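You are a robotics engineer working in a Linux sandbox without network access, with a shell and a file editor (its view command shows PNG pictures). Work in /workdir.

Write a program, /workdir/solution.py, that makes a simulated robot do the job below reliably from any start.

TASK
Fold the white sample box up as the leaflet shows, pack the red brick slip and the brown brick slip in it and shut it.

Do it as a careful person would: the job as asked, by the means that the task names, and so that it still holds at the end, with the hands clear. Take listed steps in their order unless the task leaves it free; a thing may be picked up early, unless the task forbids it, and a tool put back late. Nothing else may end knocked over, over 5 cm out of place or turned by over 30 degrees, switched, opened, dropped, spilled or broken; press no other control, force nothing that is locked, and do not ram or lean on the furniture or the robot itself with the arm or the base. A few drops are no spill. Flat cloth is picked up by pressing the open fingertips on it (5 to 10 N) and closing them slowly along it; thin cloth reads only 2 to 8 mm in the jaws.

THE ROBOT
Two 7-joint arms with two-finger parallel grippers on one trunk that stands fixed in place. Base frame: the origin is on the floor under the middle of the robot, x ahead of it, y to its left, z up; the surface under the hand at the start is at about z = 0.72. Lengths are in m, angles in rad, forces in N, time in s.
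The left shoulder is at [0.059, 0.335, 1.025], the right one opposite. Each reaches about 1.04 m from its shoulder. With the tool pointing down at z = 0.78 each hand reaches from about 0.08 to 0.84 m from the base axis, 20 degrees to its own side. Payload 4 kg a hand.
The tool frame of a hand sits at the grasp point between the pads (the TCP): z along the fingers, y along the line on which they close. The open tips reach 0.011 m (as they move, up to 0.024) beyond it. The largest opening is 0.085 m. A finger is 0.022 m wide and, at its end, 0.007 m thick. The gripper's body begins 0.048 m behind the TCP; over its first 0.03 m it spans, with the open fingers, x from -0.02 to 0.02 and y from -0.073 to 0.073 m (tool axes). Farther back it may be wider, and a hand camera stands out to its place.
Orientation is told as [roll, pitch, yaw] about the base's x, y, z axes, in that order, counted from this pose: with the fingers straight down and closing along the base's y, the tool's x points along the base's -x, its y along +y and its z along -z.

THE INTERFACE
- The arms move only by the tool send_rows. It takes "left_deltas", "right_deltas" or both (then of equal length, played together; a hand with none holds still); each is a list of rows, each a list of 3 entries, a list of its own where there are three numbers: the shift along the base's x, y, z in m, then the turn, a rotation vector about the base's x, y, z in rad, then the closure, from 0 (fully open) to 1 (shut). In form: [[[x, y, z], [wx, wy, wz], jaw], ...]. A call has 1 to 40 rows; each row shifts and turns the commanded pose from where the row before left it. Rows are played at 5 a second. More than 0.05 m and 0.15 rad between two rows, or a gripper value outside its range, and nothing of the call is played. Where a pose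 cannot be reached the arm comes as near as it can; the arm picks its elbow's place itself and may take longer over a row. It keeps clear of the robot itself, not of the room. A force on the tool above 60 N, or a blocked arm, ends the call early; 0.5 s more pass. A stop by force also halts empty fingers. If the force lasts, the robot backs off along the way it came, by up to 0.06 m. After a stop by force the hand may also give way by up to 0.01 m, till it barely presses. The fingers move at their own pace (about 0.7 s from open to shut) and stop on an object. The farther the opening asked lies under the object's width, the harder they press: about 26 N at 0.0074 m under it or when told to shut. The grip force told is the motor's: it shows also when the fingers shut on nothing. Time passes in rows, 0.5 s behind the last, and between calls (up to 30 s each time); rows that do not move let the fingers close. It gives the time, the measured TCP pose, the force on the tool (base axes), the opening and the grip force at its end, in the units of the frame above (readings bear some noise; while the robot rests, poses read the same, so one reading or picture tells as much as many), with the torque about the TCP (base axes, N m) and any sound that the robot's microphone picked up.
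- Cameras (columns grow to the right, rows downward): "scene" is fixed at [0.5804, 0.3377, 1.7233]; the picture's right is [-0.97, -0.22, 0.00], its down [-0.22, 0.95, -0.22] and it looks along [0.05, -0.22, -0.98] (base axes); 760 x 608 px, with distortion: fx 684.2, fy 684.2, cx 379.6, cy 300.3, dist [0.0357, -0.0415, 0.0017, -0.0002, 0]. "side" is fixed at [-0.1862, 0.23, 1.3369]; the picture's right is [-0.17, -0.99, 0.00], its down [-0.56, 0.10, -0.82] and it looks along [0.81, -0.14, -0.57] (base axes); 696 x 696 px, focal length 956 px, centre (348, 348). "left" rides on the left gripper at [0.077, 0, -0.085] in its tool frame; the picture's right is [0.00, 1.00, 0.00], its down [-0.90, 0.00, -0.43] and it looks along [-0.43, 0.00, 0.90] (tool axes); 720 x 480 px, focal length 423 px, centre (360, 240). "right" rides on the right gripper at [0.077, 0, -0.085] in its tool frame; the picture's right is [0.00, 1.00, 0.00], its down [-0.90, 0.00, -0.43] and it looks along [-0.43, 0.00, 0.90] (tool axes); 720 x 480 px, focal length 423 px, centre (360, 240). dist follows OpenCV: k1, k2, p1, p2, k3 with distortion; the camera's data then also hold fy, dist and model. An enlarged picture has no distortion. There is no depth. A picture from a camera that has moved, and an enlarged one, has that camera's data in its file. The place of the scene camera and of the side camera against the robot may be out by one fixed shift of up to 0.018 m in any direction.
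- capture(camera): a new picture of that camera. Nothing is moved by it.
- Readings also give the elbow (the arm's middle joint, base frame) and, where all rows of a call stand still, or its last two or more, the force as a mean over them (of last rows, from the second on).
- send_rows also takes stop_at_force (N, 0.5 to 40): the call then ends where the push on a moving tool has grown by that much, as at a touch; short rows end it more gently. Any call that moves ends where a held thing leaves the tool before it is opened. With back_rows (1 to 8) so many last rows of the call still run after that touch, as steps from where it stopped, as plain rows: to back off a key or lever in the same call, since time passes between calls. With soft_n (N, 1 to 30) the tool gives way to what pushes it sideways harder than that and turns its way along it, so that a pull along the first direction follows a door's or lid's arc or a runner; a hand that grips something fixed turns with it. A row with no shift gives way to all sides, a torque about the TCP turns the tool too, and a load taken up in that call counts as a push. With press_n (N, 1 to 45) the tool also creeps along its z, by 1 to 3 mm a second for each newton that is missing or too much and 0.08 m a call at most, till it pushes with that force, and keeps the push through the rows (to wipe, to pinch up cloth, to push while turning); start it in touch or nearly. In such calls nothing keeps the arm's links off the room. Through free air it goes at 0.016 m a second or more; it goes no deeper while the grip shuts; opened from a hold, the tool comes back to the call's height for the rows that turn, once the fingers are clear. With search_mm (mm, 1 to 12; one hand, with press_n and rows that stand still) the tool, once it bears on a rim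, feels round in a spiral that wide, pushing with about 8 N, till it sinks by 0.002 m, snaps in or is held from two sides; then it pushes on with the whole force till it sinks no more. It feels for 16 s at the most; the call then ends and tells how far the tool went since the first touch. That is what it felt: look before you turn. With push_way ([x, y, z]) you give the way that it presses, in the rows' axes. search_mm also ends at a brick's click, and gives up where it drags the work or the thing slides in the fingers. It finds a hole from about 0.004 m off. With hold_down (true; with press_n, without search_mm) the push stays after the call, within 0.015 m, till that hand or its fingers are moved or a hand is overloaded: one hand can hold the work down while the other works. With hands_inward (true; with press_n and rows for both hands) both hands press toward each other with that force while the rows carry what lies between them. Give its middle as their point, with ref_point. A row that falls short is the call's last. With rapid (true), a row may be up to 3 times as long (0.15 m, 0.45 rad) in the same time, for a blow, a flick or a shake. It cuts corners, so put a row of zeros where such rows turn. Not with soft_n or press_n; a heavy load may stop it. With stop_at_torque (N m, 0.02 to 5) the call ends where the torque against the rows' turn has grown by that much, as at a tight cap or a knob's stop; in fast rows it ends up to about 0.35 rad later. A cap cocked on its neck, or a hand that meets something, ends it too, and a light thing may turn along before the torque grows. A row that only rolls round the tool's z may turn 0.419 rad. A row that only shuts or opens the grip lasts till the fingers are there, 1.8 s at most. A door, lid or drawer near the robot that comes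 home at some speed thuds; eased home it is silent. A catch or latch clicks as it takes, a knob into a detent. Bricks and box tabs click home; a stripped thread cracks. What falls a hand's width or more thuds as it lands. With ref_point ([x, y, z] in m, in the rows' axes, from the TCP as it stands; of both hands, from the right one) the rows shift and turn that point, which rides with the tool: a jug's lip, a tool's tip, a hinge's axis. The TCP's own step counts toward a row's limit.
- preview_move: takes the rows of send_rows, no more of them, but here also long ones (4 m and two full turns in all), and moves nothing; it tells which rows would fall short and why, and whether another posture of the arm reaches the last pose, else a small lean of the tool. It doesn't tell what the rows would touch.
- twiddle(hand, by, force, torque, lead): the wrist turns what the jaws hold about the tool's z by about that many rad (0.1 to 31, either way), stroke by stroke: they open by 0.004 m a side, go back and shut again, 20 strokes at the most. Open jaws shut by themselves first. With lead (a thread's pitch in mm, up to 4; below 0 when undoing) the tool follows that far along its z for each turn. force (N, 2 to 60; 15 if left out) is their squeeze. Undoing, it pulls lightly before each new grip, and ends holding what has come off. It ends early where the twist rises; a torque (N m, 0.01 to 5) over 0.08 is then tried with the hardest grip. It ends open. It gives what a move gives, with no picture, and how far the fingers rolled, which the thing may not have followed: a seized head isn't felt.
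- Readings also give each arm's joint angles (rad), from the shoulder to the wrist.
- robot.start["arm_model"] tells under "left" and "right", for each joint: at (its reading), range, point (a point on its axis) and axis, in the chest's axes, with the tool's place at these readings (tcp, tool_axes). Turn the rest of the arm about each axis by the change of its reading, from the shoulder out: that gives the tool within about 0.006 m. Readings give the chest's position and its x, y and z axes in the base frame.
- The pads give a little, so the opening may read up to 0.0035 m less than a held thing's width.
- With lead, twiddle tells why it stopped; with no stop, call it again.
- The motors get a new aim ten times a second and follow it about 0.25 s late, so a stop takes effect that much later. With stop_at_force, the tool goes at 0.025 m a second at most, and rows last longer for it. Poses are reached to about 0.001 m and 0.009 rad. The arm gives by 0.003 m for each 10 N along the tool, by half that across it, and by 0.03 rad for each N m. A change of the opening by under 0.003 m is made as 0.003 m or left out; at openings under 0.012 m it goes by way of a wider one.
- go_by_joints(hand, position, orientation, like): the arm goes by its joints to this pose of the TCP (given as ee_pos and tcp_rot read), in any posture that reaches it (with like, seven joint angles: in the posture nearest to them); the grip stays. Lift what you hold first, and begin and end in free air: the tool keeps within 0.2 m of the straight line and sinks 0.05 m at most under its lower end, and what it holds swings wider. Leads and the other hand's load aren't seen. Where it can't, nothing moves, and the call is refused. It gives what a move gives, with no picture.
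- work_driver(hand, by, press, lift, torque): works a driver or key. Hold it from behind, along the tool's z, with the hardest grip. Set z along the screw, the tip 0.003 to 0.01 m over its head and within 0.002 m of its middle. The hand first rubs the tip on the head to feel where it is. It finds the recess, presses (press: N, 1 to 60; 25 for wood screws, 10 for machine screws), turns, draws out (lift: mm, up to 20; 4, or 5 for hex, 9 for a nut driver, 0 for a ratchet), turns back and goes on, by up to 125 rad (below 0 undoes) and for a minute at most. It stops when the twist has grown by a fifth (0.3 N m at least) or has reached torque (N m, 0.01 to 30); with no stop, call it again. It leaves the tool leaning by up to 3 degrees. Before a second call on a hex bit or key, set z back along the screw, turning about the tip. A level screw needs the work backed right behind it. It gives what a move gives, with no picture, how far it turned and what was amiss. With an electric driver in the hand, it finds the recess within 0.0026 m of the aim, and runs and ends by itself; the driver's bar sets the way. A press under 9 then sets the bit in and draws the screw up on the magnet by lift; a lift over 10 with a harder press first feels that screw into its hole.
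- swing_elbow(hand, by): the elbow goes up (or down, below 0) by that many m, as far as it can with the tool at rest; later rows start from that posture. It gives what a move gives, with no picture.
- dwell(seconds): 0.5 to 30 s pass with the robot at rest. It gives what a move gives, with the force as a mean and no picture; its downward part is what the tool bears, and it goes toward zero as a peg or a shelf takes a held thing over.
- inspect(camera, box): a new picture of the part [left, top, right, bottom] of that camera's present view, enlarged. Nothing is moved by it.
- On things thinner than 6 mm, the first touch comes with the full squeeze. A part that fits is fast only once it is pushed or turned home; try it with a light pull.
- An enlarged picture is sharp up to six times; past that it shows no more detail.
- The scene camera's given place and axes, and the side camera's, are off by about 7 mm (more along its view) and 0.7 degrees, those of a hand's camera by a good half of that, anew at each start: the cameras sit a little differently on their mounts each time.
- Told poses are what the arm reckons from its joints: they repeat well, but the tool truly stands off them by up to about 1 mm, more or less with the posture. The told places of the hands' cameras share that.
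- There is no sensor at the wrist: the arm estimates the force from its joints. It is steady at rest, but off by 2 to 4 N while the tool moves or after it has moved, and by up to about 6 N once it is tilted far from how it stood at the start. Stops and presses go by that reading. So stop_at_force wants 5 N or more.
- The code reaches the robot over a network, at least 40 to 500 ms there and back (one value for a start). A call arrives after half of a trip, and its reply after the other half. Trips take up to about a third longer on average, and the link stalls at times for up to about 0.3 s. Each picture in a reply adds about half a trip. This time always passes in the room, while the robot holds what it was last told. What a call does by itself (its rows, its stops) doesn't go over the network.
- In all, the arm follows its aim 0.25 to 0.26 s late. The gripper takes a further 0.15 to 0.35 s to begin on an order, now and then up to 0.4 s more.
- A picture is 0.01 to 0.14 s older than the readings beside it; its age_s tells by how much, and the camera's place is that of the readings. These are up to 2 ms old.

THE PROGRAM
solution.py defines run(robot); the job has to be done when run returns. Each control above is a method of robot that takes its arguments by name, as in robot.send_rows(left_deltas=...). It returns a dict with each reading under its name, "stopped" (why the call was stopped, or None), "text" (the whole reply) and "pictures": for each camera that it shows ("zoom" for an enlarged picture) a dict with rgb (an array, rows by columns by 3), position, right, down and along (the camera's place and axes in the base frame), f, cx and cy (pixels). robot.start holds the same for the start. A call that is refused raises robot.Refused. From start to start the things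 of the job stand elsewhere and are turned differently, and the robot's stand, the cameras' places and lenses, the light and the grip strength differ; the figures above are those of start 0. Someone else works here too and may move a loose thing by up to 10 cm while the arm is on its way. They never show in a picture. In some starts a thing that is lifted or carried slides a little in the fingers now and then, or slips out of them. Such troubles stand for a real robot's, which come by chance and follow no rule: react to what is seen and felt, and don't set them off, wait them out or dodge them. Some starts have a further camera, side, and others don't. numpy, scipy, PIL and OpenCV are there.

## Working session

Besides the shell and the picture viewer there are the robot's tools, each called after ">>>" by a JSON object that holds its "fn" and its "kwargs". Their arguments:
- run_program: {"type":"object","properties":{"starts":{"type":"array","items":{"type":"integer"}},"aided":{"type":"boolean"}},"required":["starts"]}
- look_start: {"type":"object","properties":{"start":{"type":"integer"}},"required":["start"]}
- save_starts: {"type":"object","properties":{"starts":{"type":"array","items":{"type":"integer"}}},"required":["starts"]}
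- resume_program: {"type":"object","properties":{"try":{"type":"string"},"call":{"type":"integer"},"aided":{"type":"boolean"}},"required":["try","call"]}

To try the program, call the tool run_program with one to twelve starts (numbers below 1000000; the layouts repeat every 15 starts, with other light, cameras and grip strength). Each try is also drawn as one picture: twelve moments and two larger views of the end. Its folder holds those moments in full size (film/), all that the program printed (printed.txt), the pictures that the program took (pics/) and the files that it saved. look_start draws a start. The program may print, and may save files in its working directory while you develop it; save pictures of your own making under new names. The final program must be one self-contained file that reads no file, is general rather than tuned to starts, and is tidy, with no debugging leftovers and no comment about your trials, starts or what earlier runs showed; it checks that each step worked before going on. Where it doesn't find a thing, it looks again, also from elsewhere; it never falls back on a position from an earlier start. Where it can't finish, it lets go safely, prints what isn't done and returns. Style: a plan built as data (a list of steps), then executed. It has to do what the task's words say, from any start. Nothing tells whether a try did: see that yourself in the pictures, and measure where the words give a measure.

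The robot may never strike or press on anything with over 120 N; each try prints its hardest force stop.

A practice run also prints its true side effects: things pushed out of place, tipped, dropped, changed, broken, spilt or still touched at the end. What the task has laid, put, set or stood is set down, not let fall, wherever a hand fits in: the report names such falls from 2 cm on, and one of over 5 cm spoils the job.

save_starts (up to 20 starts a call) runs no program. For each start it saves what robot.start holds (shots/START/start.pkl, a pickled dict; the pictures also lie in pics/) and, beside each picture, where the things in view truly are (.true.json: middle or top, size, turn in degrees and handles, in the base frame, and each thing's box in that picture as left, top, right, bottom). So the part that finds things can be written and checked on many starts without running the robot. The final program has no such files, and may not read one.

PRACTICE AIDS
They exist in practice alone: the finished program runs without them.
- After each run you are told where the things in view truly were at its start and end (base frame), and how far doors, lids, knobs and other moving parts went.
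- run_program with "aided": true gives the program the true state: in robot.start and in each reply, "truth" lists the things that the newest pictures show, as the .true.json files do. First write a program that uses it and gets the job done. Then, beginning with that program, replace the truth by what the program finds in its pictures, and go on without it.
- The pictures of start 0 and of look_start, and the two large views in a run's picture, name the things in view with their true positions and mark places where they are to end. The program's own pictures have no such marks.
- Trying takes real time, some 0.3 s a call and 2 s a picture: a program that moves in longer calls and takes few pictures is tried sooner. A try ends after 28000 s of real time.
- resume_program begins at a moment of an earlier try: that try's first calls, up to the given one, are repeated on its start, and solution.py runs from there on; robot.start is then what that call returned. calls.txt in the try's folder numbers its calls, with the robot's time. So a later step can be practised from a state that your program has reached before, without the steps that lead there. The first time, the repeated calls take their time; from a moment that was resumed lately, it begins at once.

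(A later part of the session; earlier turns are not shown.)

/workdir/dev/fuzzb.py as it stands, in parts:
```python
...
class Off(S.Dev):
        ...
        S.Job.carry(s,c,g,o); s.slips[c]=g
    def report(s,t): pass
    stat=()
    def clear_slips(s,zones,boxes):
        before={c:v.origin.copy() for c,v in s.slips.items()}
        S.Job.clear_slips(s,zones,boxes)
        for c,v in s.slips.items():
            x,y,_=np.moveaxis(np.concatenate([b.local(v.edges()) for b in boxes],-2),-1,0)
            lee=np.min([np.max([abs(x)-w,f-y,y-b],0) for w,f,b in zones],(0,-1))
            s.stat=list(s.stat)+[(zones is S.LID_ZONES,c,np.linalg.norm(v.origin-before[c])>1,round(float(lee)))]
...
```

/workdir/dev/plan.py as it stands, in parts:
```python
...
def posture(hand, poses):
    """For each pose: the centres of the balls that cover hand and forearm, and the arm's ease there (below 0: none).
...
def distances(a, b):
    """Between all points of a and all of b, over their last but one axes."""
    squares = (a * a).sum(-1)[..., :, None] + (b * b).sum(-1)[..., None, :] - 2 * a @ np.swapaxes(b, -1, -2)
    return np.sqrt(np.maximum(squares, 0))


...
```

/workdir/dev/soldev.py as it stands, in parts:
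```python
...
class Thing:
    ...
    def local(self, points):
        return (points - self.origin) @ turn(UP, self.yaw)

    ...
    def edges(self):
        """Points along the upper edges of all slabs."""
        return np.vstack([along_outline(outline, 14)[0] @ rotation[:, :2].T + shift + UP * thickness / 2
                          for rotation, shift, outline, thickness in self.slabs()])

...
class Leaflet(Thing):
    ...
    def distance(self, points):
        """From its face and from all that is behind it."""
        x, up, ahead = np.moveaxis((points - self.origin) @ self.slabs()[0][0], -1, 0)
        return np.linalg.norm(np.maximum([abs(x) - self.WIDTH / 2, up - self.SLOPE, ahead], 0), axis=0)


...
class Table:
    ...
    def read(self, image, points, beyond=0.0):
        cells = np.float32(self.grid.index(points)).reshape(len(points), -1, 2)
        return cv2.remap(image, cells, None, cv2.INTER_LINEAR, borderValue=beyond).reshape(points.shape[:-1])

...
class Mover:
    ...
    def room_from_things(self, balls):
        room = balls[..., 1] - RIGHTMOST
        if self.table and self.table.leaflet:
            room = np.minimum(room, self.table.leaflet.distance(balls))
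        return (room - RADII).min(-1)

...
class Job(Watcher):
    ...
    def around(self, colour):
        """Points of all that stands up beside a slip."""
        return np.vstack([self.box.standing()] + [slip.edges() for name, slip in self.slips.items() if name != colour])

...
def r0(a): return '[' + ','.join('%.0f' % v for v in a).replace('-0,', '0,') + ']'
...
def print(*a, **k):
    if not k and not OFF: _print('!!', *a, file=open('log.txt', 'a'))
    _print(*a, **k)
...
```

```bash
cd /workdir; sleep 570; cat v/fz0.txt v/fz1.txt | grep -c moves; cat v/fz0.txt v/fz1.txt | grep -E -B1 -A12 'STUCK' | cut -c1-200 | head -40;  cat v/fz0.txt v/fz1.txt | grep -E '^ [0-9]+ cpu|leaf|not done|travel' | cut -c1-260 | head -120
```

```text
265
125 moves 0 [('b', '-', 69), ('r', 'M', 33)]  
126 moves 1 [('r', '-', -72), ('b', '-', 38)] STUCK 
127 moves 1 [('r', '-', 24), ('b', '-', 11)]  
128 moves 1 [('b', '-', 16), ('r', 'M', 20)]  
129 moves 2 [('b', '-', 32), ('r', 'M', 110)]  
130 moves 0 [('b', '-', 75), ('r', 'M', 29)]  
 130 cpu 9 robot 419 end [569,97,-59]
  leaf box[542,64,-69] [165,190] 30 left 180 slips ['[362,-96]', '[525,-193]']
  travel failed 99 {'left': '[-46,317,210,0,0,-30,0]', 'right': '[75,34,210,0,0,-60,0]'} {'left': '[178,-82,94,0,0,-88,66]', 'right': '[292,-84,290,0,0,-60,0]'}
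!! pack the red slip: the hands find no free way
131 moves 0 [('b', '-', 103), ('r', 'M', 29)]  
 131 cpu 9 robot 417 end [560,81,-41]
  leaf box[592,103,-66] [193,208] 13 left 169 slips ['[412,-63]', '[582,-245]']
  travel room 9 approach; at end: between 29 things [111,261] ease [-12,22]
--
146 moves 1 [('b', '-', 78), ('r', 'M', 35)]  
147 moves 0 [('r', '-', -72), ('b', '-', 14)] STUCK 
148 moves 0 [('b', '-', 38), ('r', 'M', 31)]  
149 moves 1 [('b', '-', 32), ('r', 'M', 31)]  
 149 cpu 9 robot 445 end [561,49,-65]
  leaf box[560,49,-70] [341,89] 4 left 127 slips ['[355,-30]', '[605,-181]']
  travel failed 99 {'left': '[-90,256,210,0,0,0,0]', 'right': '[88,43,210,0,0,-60,0]'} {'left': '[180,-74,93,0,0,-79,66]', 'right': '[278,-23,290,0,0,-60,0]'}
!! pack the red slip: the hands find no free way
150 moves 0 [('b', '-', 16), ('r', 'M', 26)]  
 150 cpu 10 robot 438 end [568,175,-65]
  leaf box[623,147,-55] [238,67] -20 left 201 slips ['[333,171]', '[452,-78]']
!! crease the back wall: the hands find no room
151 moves 0 [('r', 'M', 36), ('b', 'M', 31)]  
152 moves 0 [('b', '-', 54), ('r', 'M', 29)]  
 62 cpu 10 robot 424 end [595,114,-68]
  leaf box[606,147,-68] [266,67] 29 left 224 slips ['[396,-42]', '[552,-72]']
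  travel room 8 approach; at end: between 41 things [132,297] ease [-12,13]
 63 cpu 10 robot 484 end [606,62,-42]
  leaf box[629,44,-57] [164,147] 15 left 159 slips ['[428,-55]', '[618,-165]']
 69 cpu 8 robot 440 end [548,203,-63]
  leaf box[585,161,-43] [152,116] 14 left 269 slips ['[384,51]', '[494,-56]']
 77 cpu 13 robot 653 end [575,81,-40]
  leaf box[587,53,-60] [266,67] 29 left 224 slips ['[409,-180]', '[581,-210]']
!! not done pack the red slip
!! not done push the red slip aside
!! not done leave the red slip in the box
 82 cpu 8 robot 437 end [563,113,-37]
  leaf box[616,48,-12] [235,43] -31 left 226 slips ['[421,-92]', '[564,-196]']
 91 cpu 9 robot 442 end [603,167,-71]
  travel room 9 wide_views; at end: between 639 things [652,67] ease [24,18]
  leaf box[621,153,-86] [229,70] -9 left 136 slips ['[390,230]', '[359,105]']
 98 cpu 8 robot 447 end [603,34,-28]
  leaf box[616,23,-48] [210,186] 8 left 153 slips ['[485,-158]', '[621,-267]']
 105 cpu 8 robot 420 end [576,72,-37]
  leaf box[629,27,-27] [238,67] -20 left 201 slips ['[374,-97]', '[579,-241]']
 111 cpu 9 robot 452 end [557,189,-62]
  leaf box[551,99,-57] [170,95] -6 left 251 slips ['[296,164]', '[387,-60]']
 113 cpu 9 robot 438 end [567,57,-67]
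  leaf box[549,35,-87] [210,186] 8 left 153 slips ['[344,-34]', '[407,-168]']
  travel room -2 approach; at end: between 205 things [210,64] ease [36,18]
 130 cpu 9 robot 419 end [569,97,-59]
  leaf box[542,64,-69] [165,190] 30 left 180 slips ['[362,-96]', '[525,-193]']
  travel failed 99 {'left': '[-46,317,210,0,0,-30,0]', 'right': '[75,34,210,0,0,-60,0]'} {'left': '[178,-82,94,0,0,-88,66]', 'right': '[292,-84,290,0,0,-60,0]'}
 131 cpu 9 robot 417 end [560,81,-41]
  leaf box[592,103,-66] [193,208] 13 left 169 slips ['[412,-63]', '[582,-245]']
  travel room 9 approach; at end: between 29 things [111,261] ease [-12,22]
 141 cpu 10 robot 446 end [565,107,-37]
  leaf box[630,10,-32] [170,95] -6 left 251 slips ['[355,-55]', '[541,-180]']
 149 cpu 9 robot 445 end [561,49,-65]
  leaf box[560,49,-70] [341,89] 4 left 127 slips ['[355,-30]', '[605,-181]']
  travel failed 99 {'left': '[-90,256,210,0,0,0,0]', 'right': '[88,43,210,0,0,-60,0]'} {'left': '[180,-74,93,0,0,-79,66]', 'right': '[278,-23,290,0,0,-60,0]'}
 150 cpu 10 robot 438 end [568,175,-65]
  leaf box[623,147,-55] [238,67] -20 left 201 slips ['[333,171]', '[452,-78]']
 153 cpu 14 robot 674 end [576,73,-26]
  leaf box[587,29,-41] [164,147] 15 left 159 slips ['[420,-107]', '[629,-187]']
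!! not done pack the red slip
!! not done push the red slip aside
!! not done leave the red slip in the box
 154 cpu 9 robot 467 end [586,73,-39]
  leaf box[598,46,-49] [151,195] 4 left 153 slips ['[416,-69]', '[545,-173]']
 155 cpu 10 robot 432 end [594,81,-61]
  leaf box[614,73,-71] [168,171] 36 left 174 slips ['[415,-49]', '[593,-180]']
  travel room 7 approach; at end: between 70 things [114,265] ease [-13,0]
 189 cpu 9 robot 432 end [550,194,-63]
  leaf box[548,91,-48] [152,116] 14 left 269 slips ['[336,-31]', '[444,-96]']
 217 cpu 8 robot 441 end [568,182,-32]
  leaf box[604,138,-12] [235,43] -31 left 226 slips ['[430,-1]', '[578,-96]']
 229 cpu 11 robot 674 end [613,48,-31]
  leaf box[622,11,-36] [151,195] 4 left 153 slips ['[487,-140]', '[651,-197]']
!! not done pack the red slip
!! not done push the red slip aside
 233 cpu 10 robot 436 end [576,34,-66]
  leaf box[590,29,-86] [210,186] 8 left 153 slips ['[372,-31]', '[440,-174]']
  travel room -9 grasp; at end: between 21 things [109,14] ease [33,24]
  travel room -0 approach; at end: between 195 things [210,64] ease [40,18]
  travel room 6 grasp; at end: between 6 things [95,64] ease [12,18]
  travel failed 99 {'left': '[-115,66,210,0,0,0,0]', 'right': '[113,-36,210,0,0,0,0]'} {'left': '[176,-19,94,0,0,-65,66]', 'right': '[269,-132,100,0,0,0,0]'}
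 240 cpu 8 robot 385 end [563,129,-36]
  leaf box[536,52,-26] [238,67] -20 left 201 slips ['[278,-70]', '[458,-208]']
  travel failed 99 {'left': '[-123,81,210,0,0,30,0]', 'right': '[73,-86,210,0,0,0,0]'} {'left': '[113,-153,94,0,0,-53,66]', 'right': '[144,-294,100,0,0,0,0]'}
 249 cpu 8 robot 465 end [580,195,-52]
  leaf box[628,174,-27] [152,116] 14 left 269 slips ['[455,31]', '[643,-45]']
 265 cpu 8 robot 412 end [559,168,-65]
  leaf box[543,151,-75] [165,190] 30 left 180 slips ['[349,6]', '[510,-86]']
 274 cpu 11 robot 624 end [553,150,-27]
  leaf box[557,91,-32] [151,195] 4 left 153 slips ['[441,-79]', '[581,-138]']
!! not done pack the red slip
!! not done push the red slip aside
 275 cpu 9 robot 438 end [587,54,-29]
  leaf box[611,15,-44] [168,171] 36 left 174 slips ['[454,-156]', '[726,-241]']
 292 cpu 8 robot 439 end [566,182,-32]
  leaf box[602,138,-12] [235,43] -31 left 226 slips ['[405,11]', '[570,-90]']
 299 cpu 9 robot 417 end [586,33,-33]
  leaf box[571,15,-43] [341,89] 4 left 127 slips ['[392,-170]', '[706,-166]']
  travel room 7 overlook; at end: between 126 things [401,111] ease [31,34]
 301 cpu 10 robot 439 end [562,83,-60]
  travel room 8 wide_views; at end: between 639 things [735,28] ease [24,18]
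  leaf box[554,71,-80] [229,70] -9 left 136 slips ['[308,87]', '[314,-30]']
 330 cpu 8 robot 417 end [563,136,-27]
  leaf box[623,154,-12] [238,67] -20 left 201 slips ['[395,-9]', '[609,-142]']
```

```bash
cd /workdir; export OMP_NUM_THREADS=1; pkill -f fuzzb; python3 dev/fuzzb.py "[77,153,229,274,126,147]" v > v/o1.txt 2>&1; grep -vE '^ #|~ locate|share' v/o1.txt | awk '/moves|leaf/{print} /bring the lid/{p=1} /crease the back/{p=0} p' | uniq | cut -c1-170 | awk '/push the red/{s=1} /moves/{s=0} !s' | head -150
```

```text
77 moves 0 [('r', '-', 7), ('b', '-', 46)]  
  leaf box[587,53,-60] [266,67] 29 left 224 slips ['[409,-180]', '[581,-210]']
== bring the lid within reach (call 77)
  choose draw_near right [526,18,746,0,0,-60] [412,-111,746,0,0,-40]
== fold the right lid wing up (call 82)
== fold the left lid wing up (call 91)
== fold the lid flap up (call 100)
== pack the red slip (call 109)
  choose slide left [409,-180,740,0,0,30] [407,-180,740,0,0,30]
  choose slide left [407,-180,740,0,0,30] [407,-180,740,0,0,30]
!! pack the red slip: the jaws could not get hold of the red slip
== pack the red slip (call 126)
  choose slide right [407,-180,740,0,0,0] [407,-180,740,0,0,0]
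!! pack the red slip: the jaws could not get hold of the red slip
== pack the red slip (call 143)
  choose slide left [407,-180,740,0,0,-30] [407,-180,740,0,0,-30]
!! pack the red slip: the jaws could not get hold of the red slip
!! not done pack the red slip
153 moves 1 [('b', '-', 17), ('r', 'M', 5)]  
  leaf box[587,29,-41] [164,147] 15 left 159 slips ['[420,-107]', '[629,-187]']
== bring the lid within reach (call 84)
  choose grasp left [396,-155,724,0,0,-29] [444,-203,720,0,0,-29]
  choose draw_near right [541,-24,746,0,0,-41] [466,-154,746,0,0,-26]
== fold the right lid wing up (call 96)
== fold the left lid wing up (call 105)
== fold the lid flap up (call 114)
== pack the red slip (call 123)
  choose slide left [444,-203,740,0,0,60] [444,-203,740,0,0,60]
!! pack the red slip: the jaws could not get hold of the red slip
== pack the red slip (call 140)
  choose slide right [444,-203,740,0,0,-30] [444,-203,740,0,0,-30]
!! pack the red slip: the jaws could not get hold of the red slip
== pack the red slip (call 157)
  choose slide left [444,-203,740,0,0,0] [444,-203,740,0,0,0]
!! pack the red slip: the jaws could not get hold of the red slip
!! not done pack the red slip
229 moves 3 [('b', '-', 4), ('r', 'M', 10)]  
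  leaf box[622,11,-36] [151,195] 4 left 153 slips ['[487,-140]', '[651,-197]']
== bring the lid within reach (call 112)
  choose grasp right [427,-164,724,0,0,-35] [667,-128,720,0,0,55]
  choose draw_near left [547,-45,746,0,0,-36] [482,-168,746,0,0,-31]
== fold the right lid wing up (call 124)
== fold the left lid wing up (call 133)
== fold the lid flap up (call 142)
== pack the red slip (call 151)
  choose slide right [667,-128,740,0,0,-60] [667,-128,740,0,0,-60]
!! pack the red slip: the jaws could not get hold of the red slip
== pack the red slip (call 168)
  choose slide right [667,-128,740,0,0,0] [667,-128,740,0,0,0]
!! pack the red slip: the jaws could not get hold of the red slip
== pack the red slip (call 185)
  choose slide right [667,-128,740,0,0,60] [667,-128,740,0,0,60]
!! pack the red slip: the jaws could not get hold of the red slip
!! not done pack the red slip
274 moves 1 [('b', '-', 15), ('r', 'M', 41)]  
  leaf box[557,91,-32] [151,195] 4 left 153 slips ['[441,-79]', '[581,-138]']
== bring the lid within reach (call 88)
  choose grasp right [369,-91,725,-7,4,-29] [669,-67,722,-6,6,-44]
  choose draw_near right [513,38,746,0,0,-32] [438,-75,746,0,0,-27]
== fold the right lid wing up (call 100)
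== fold the left lid wing up (call 109)
== fold the lid flap up (call 118)
== pack the red slip (call 127)
  choose slide right [669,-67,740,0,0,-30] [669,-66,740,0,0,-30]
  choose slide right [669,-66,740,0,0,-30] [669,-66,740,0,0,-30]
!! pack the red slip: the jaws could not get hold of the red slip
== pack the red slip (call 144)
  choose slide right [669,-66,740,0,0,-90] [669,-66,740,0,0,-90]
!! pack the red slip: the jaws could not get hold of the red slip
== pack the red slip (call 161)
  choose slide right [669,-66,740,0,0,60] [669,-66,740,0,0,60]
!! pack the red slip: the jaws could not get hold of the red slip
!! not done pack the red slip
126 moves 1 [('r', '-', -72), ('b', '-', 38)] STUCK 
  leaf box[624,22,-64] [170,95] -6 left 251 slips ['[393,84]', '[455,-135]']
== bring the lid within reach (call 89)
  choose draw_near right [561,7,746,0,0,-64] [361,7,746,0,0,-64]
== fold the right lid wing up (call 94)
== fold the left lid wing up (call 103)
== fold the lid flap up (call 112)
== pack the red slip (call 121)
  choose grasp left [393,84,724,0,0,37] [416,67,723,0,0,26]
147 moves 0 [('r', '-', -72), ('b', '-', 14)] STUCK 
  leaf box[609,121,-20] [262,-104] 11 left 134 slips ['[496,-143]', '[633,-193]']
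== bring the lid within reach (call 81)
  choose draw_near right [591,48,746,0,0,-20] [475,-149,746,0,0,-25]
== fold the right lid wing up (call 86)
== fold the left lid wing up (call 95)
== fold the lid flap up (call 104)
== pack the red slip (call 113)
  choose grasp left [496,-143,724,0,0,8] [481,-68,723,0,0,65]
```

```bash
cd /workdir; export OMP_NUM_THREADS=1; cat > /tmp/dbg1.py <<'E'
import sys,re
src=open('dev/fuzzb.py').read()
src=src.replace("    def report(s,t): pass\n","""    def report(s,t): pass
    def draw_clear(s,c):
        f=sys._getframe(1).f_locals; ways=f['ways']; sl=s.slips[c]; tb=s.table
        print(seed,c,'box',S.r0([*s.box.origin[:2],s.box.yaw]),'slip',S.r0([*sl.origin[:2],sl.yaw]),'local',S.r0(s.box.local(sl.origin)[:2]),'ways',len(ways),'inside %.0f clear %.0f leaf %.0f'%(tb.read(tb.inside,sl.edges()).min(),tb.read(tb.clear,sl.edges()).min(),tb.leaflet.distance(sl.edges()).min()),'room %.0f'%S.distances(sl.edges()[:,:2],s.around(c)[:,:2]).min())
        for h in S.HANDS if len(ways) else ():
            b,e=S.posture(h,ways); print('  ',h,'ease',S.r0(e.min(1)[:14]),'room',S.r0(s.room_from_things(b).min(1)[:14]))
        raise SystemExit
""",1)
exec(src)
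E
for s in 77 153 229 274; do python3 /tmp/dbg1.py "[$s]"; done; sed -n 1,78p dev/plan.py
```

```text
77 red box [457,-57,-40] slip [409,-180,-40] local [42,-125] ways 0 inside 13 clear 248 leaf 234 room 25
153 red box [497,-91,-26] slip [444,-203,151] local [2,-124] ways 0 inside 3 clear 232 leaf 222 room 23
229 red box [519,-108,-31] slip [667,-128,-125] local [138,59] ways 8 inside 129 clear 47 leaf 43 room 27
   left ease [-29,-31,-29,-31,-29,-31,-49,-68] room [41,32,41,32,41,32,32,19]
   right ease [-5,-23,-5,-23,-5,-23,-5,-26] room [41,32,41,32,41,32,32,19]
274 red box [470,-13,-27] slip [669,-67,136] local [202,42] ways 21 inside 85 clear 41 leaf 33 room 39
   left ease [-11,-33,-10,-55,-7,-76,-3,-10,12,-33,28,-55,17,-76] room [-5,-6,-1,-4,0,-1,3,-5,-1,-6,0,-4,3,-7]
   right ease [22,12,30,2,27,-8,13,22,18,12,8,1,0,-16] room [-5,-6,-1,-4,0,-1,3,-5,-1,-6,0,-4,3,-7]


# ---------------------------------------------------------------- room for the arms
# Balls that cover a hand, as x, y, z from the TCP and radius; those off the middle in y move with the jaws.

SHOULDERS = {"left": vec(59, 335, 1025), "right": vec(59, -335, 1025)}
UPPER_ARM, FOREARM, WRIST = 421.0, 314.0, 309.5
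FINGER_BALLS = [(0, 4, 12, 12), (0, 6, -6, 13), (0, 16, -26, 17), (0, 34, -44, 17), (0, 48, -62, 17)]
BODY_BALLS = [(0, 0, -62, 30), (0, 0, -95, 44), (0, 0, -135, 46), (0, 0, -180, 48), (0, 0, -225, 48), (0, 0, -268, 50),
              (0, 0, -310, 54), (80, 0, -90, 27), (55, 0, -108, 18), (56, 26, -165, 26), (56, -26, -165, 26),
              (-50, 0, -105, 22), (-50, 0, -125, 22)]
BALLS = np.array([(x, s * y, z, r) for x, y, z, r in FINGER_BALLS for s in (1, -1)] + BODY_BALLS, float)
SPREAD = np.array([s * k for k in (0.5, 0.5, 0.45, 0.28, 0.12) for s in (1, -1)] + [0] * len(BODY_BALLS))
WRIST_BALL = 2 * len(FINGER_BALLS) + 6
RADII = np.r_[BALLS[:, 3], [50] * 4]


def posture(hand, poses):
    """For each pose: the centres of the balls that cover hand and forearm, and the arm's ease there (below 0: none).

    An arm lacks ease near the ends of its joints, and where the upper arm stands upright or the wrist is straight.
    """
    axes, tcp = tool_axes(poses), tcp_of(poses)
    along = axes[..., 2]
    wrist = tcp - WRIST * along
    line = wrist - SHOULDERS[hand]
    span = np.linalg.norm(line, axis=-1, keepdims=True)
    ahead = np.clip((span ** 2 + UPPER_ARM ** 2 - FOREARM ** 2) / (2 * span), 0, UPPER_ARM)
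    rise = unit(UP - unit(line) * unit(line)[..., 2:])
    elbow = SHOULDERS[hand] + unit(line) * ahead + rise * np.sqrt(UPPER_ARM ** 2 - ahead ** 2)
    forearm, knuckle = unit(wrist - elbow), np.cross(unit(line), rise)
    hinge = np.cross(along, forearm)
    pitch = (hinge * knuckle).sum(-1, keepdims=True)
    bend = np.degrees(np.arctan2(pitch[..., 0], (forearm * along).sum(-1)))
    hinge = hinge * np.sign(pitch) + 0.25 * knuckle
    roll = np.degrees(np.arctan2((hinge * axes[..., 0]).sum(-1), (hinge * axes[..., 1]).sum(-1)))
    twist = poses[..., 5] - np.degrees(np.arctan2(line[..., 1], line[..., 0]))
    stoop = np.degrees(np.arccos(unit(line)[..., 2]) - np.arccos(ahead[..., 0] / UPPER_ARM))
    limits = [(712 - span[..., 0]) / 2, span[..., 0] - 330, 104 - bend, 158 - abs(roll),
              165 - abs(twist), 1.5 * (stoop - 6)]
    ease = np.min(limits + [np.maximum(bend / 1.4, 0.1)], 0)
    local = BALLS[:, :3] + SPREAD[:, None] * vec(0, 1, 0) * poses[..., None, 6:7]
    balls = tcp[..., None, :] + np.einsum("...ij,...kj->...ki", axes, local)
    arm = wrist[..., None, :] + (elbow - wrist)[..., None, :] * vec(0.2, 0.45, 0.7, 1)[:, None]
    return np.concatenate([balls, arm], -2), ease


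def distances(a, b):
    """Between all points of a and all of b, over their last but one axes."""
    squares = (a * a).sum(-1)[..., :, None] + (b * b).sum(-1)[..., None, :] - 2 * a @ np.swapaxes(b, -1, -2)
    return np.sqrt(np.maximum(squares, 0))


def room_between(balls, others):
    return (distances(balls, others) - RADII[:, None] - RADII).min((-1, -2))


def room_from(points, balls, skip=0):
    if not len(points):
        return np.full(balls.shape[:-2], 999.0)
    return (distances(balls[..., skip:, :], points).min(-1) - RADII[skip:]).min(-1)


def in_sight(poses, points):
    """For each pose: the share of the points that the hand's camera has in its picture, clear of the fingers."""
    x, y, z = np.moveaxis((points - tcp_of(poses)[:, None]) @ tool_axes(poses) - (77, 0, -85), -1, 0)
    right, down = abs(y / (0.9 * z - 0.43 * x)), (-0.9 * x - 0.43 * z) / (0.9 * z - 0.43 * x)
    return ((right < 0.8) & (-0.53 < down) & (down < np.where(right > 0.22, 0.25, 0.04))).mean(1)


def stances(leans, yaws, gap=0.0):
    """Poses without a place, for all leans and all yaws and their full turns."""
    yaws = [wrap(yaw) + more for yaw in yaws for more in (-360, 0, 360) if abs(wrap(yaw) + more) < 215]
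    return np.array([(0, 0, 0, lean[0], lean[1], yaw, gap) for lean in leans for yaw in yaws], float)


def leans_around(sizes, count=12):
    return [size * heading(a) for size in sizes for a in (np.arange(count) * 360.0 / count if size else [0.0])]
```

```bash
cd /workdir; sed -n 45,190p dev/model.py
```

```text
def along_outline(outline, spacing):
    """Points spread along a closed outline, and the outward normals there."""
    corners = np.array(outline, float)
    points, normals = [], []
    for a, b in zip(corners, np.roll(corners, -1, 0)):
        count = max(int(np.linalg.norm(b - a) / spacing + 0.5), 1)
        points += [a + (b - a) * (i + 0.5) / count for i in range(count)]
        normals += [unit(vec(b[1] - a[1], a[0] - b[0]))] * count
    return np.array(points), np.array(normals)


@functools.lru_cache(None)
def rim(outline, thickness):
    """Points along the edges of both faces of a slab, and the way that the edge runs at each."""
    points, normals = along_outline(outline, 7)
    return (np.vstack([np.c_[points, [face * thickness / 2] * len(points)] for face in (-1, 1)]),
            np.tile(np.cross(UP, np.c_[normals, [0] * len(points)]), (2, 1)))


@functools.lru_cache(None)
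def bounds(outline, thickness):
    """The outward normals of the planes that bound a slab, and how far out they lie."""
    corners = cv2.convexHull(np.float32(outline))[:, 0]
    normals = (np.roll(corners, -1, 0) - corners)[:, ::-1] * (1, -1)
    limits = np.r_[(normals * corners).sum(1), thickness / 2, thickness / 2]
    return np.vstack([np.pad(normals, ((0, 0), (0, 1))), UP, -UP]), limits


@functools.lru_cache(None)
def blank():
    """The flat box short of its cut edges, in cells of a quarter of a millimetre around the middle one."""
    cells = np.zeros((2401, 2401), np.uint8)
    for *_, outline in PANELS.values():
        cv2.fillPoly(cells, [np.int32(4 * np.array(outline) + 1200.5)], 1)
    return cv2.erode(cells, np.ones((3, 3))) > 0


class Thing:
    """Something made of slabs, each a rotation, a shift, a flat outline and a thickness."""
    JOINTS = ()

    def __init__(self, origin, yaw, angles=None):
        self.origin, self.yaw = np.array(origin, float), float(yaw)
        self.angles = {**dict.fromkeys(self.JOINTS, 0.0), **(angles or {})}

    def folded(self, angles):
        return type(self)(self.origin, self.yaw, {**self.angles, **angles})

    def moved(self, x, y, yaw=0.0):
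        thing = copy.copy(self)
        thing.origin, thing.yaw = self.origin + (x, y, 0), self.yaw + yaw
        return thing

    def way(self, x, y, z=0.0):
        return turn(UP, self.yaw) @ vec(x, y, z)

    def at(self, x, y, z=0.0):
        return self.origin + self.way(x, y, z)

    def local(self, points):
        return (points - self.origin) @ turn(UP, self.yaw)

    def plain(self, flat):
        return True

    def solids(self):
        """The corners of each slab."""
        return [np.array([(x, y, z) for x, y in outline for z in (-thickness / 2, thickness / 2)]) @ rotation.T + shift
                for rotation, shift, outline, thickness in self.slabs()]

    def edges(self):
        """Points along the upper edges of all slabs."""
        return np.vstack([along_outline(outline, 14)[0] @ rotation[:, :2].T + shift + UP * thickness / 2
                          for rotation, shift, outline, thickness in self.slabs()])

    def standing(self):
        points = self.edges()
        return points[points[:, 2] > TABLE + 9.5]


class Slip(Thing):
    """Its origin lies under its middle, as low as its lowest corner."""
    LENGTH, WIDTH, HEIGHT = 92.0, 50.0, 20.0
    JOINTS = ("pitch", "roll")

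    def slabs(self):
        rotation = turn(UP, self.yaw) @ turn((0, 1, 0), self.angles["pitch"]) @ turn((1, 0, 0), self.angles["roll"])
        middle = self.origin + UP * (abs(rotation[2]) @ (self.LENGTH, self.WIDTH, self.HEIGHT)) / 2
        outline = symmetric([(self.LENGTH / 2, -self.WIDTH / 2), (self.LENGTH / 2, self.WIDTH / 2)])
        return [(rotation, middle, outline, self.HEIGHT)]

    def face(self):
        """The way that its upper face looks."""
        normal = self.slabs()[0][0][:, 2]
        return normal * np.copysign(1, normal[2])


class Leaflet(Thing):
    """Its origin is the middle of its foot; it faces along its -y and leans back."""
    WIDTH, SLOPE, LEAN = 420.0, 293.0, 25.0

    def slabs(self):
        rotation = turn(UP, self.yaw) @ turn((1, 0, 0), 90 - self.LEAN)
        return [(rotation, self.origin, symmetric([(self.WIDTH / 2, 0), (self.WIDTH / 2, self.SLOPE)]), 1.0)]

    def distance(self, points):
        """From its face and from all that is behind it."""
        x, up, ahead = np.moveaxis((points - self.origin) @ self.slabs()[0][0], -1, 0)
        return np.linalg.norm(np.maximum([abs(x) - self.WIDTH / 2, up - self.SLOPE, ahead], 0), axis=0)


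class Box(Thing):
    """Where the box lies and how far each panel is folded."""
    JOINTS = tuple(PANELS)

    def plain(self, flat):
        x, y = np.int32(np.clip(4 * flat + 1200.5, 0, 2400)).T
        return blank()[y, x]

    @staticmethod
    def family(names):
        """The numbers of these panels and of all that hang on them."""
        names = set(names)
        for name, (parent, *_) in PANELS.items():
            names |= {name} if parent in names else set()
        return [i for i, name in enumerate(PANELS) if name in names]

    def frames(self):
        """For each panel the rotation and shift that take its flat points (z = 0 in mid-card) into the room."""
        frames = {"floor": (turn(UP, self.yaw), self.origin + UP * CARD / 2)}
        for name, (parent, out, distance, _) in PANELS.items():
            if parent:
                rotation, shift = frames[parent]
                hinge, fold = vec(*out, 0) * distance, turn((out[1], -out[0], 0), self.angles[name])
                frames[name] = rotation @ fold, shift + rotation @ (hinge - fold @ hinge)
        return frames

    def on(self, name, points, height=0.0):
        rotation, shift = self.frames()[name]
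        return np.asarray(points, float) @ rotation[:, :2].T + rotation[:, 2] * height + shift

    def outline(self, name):
        return self.on(name, along_outline(PANELS[name][3], 14)[0])

    def slabs(self):
        return [(*frame, PANELS[name][3], CARD) for name, frame in self.frames().items()]
```

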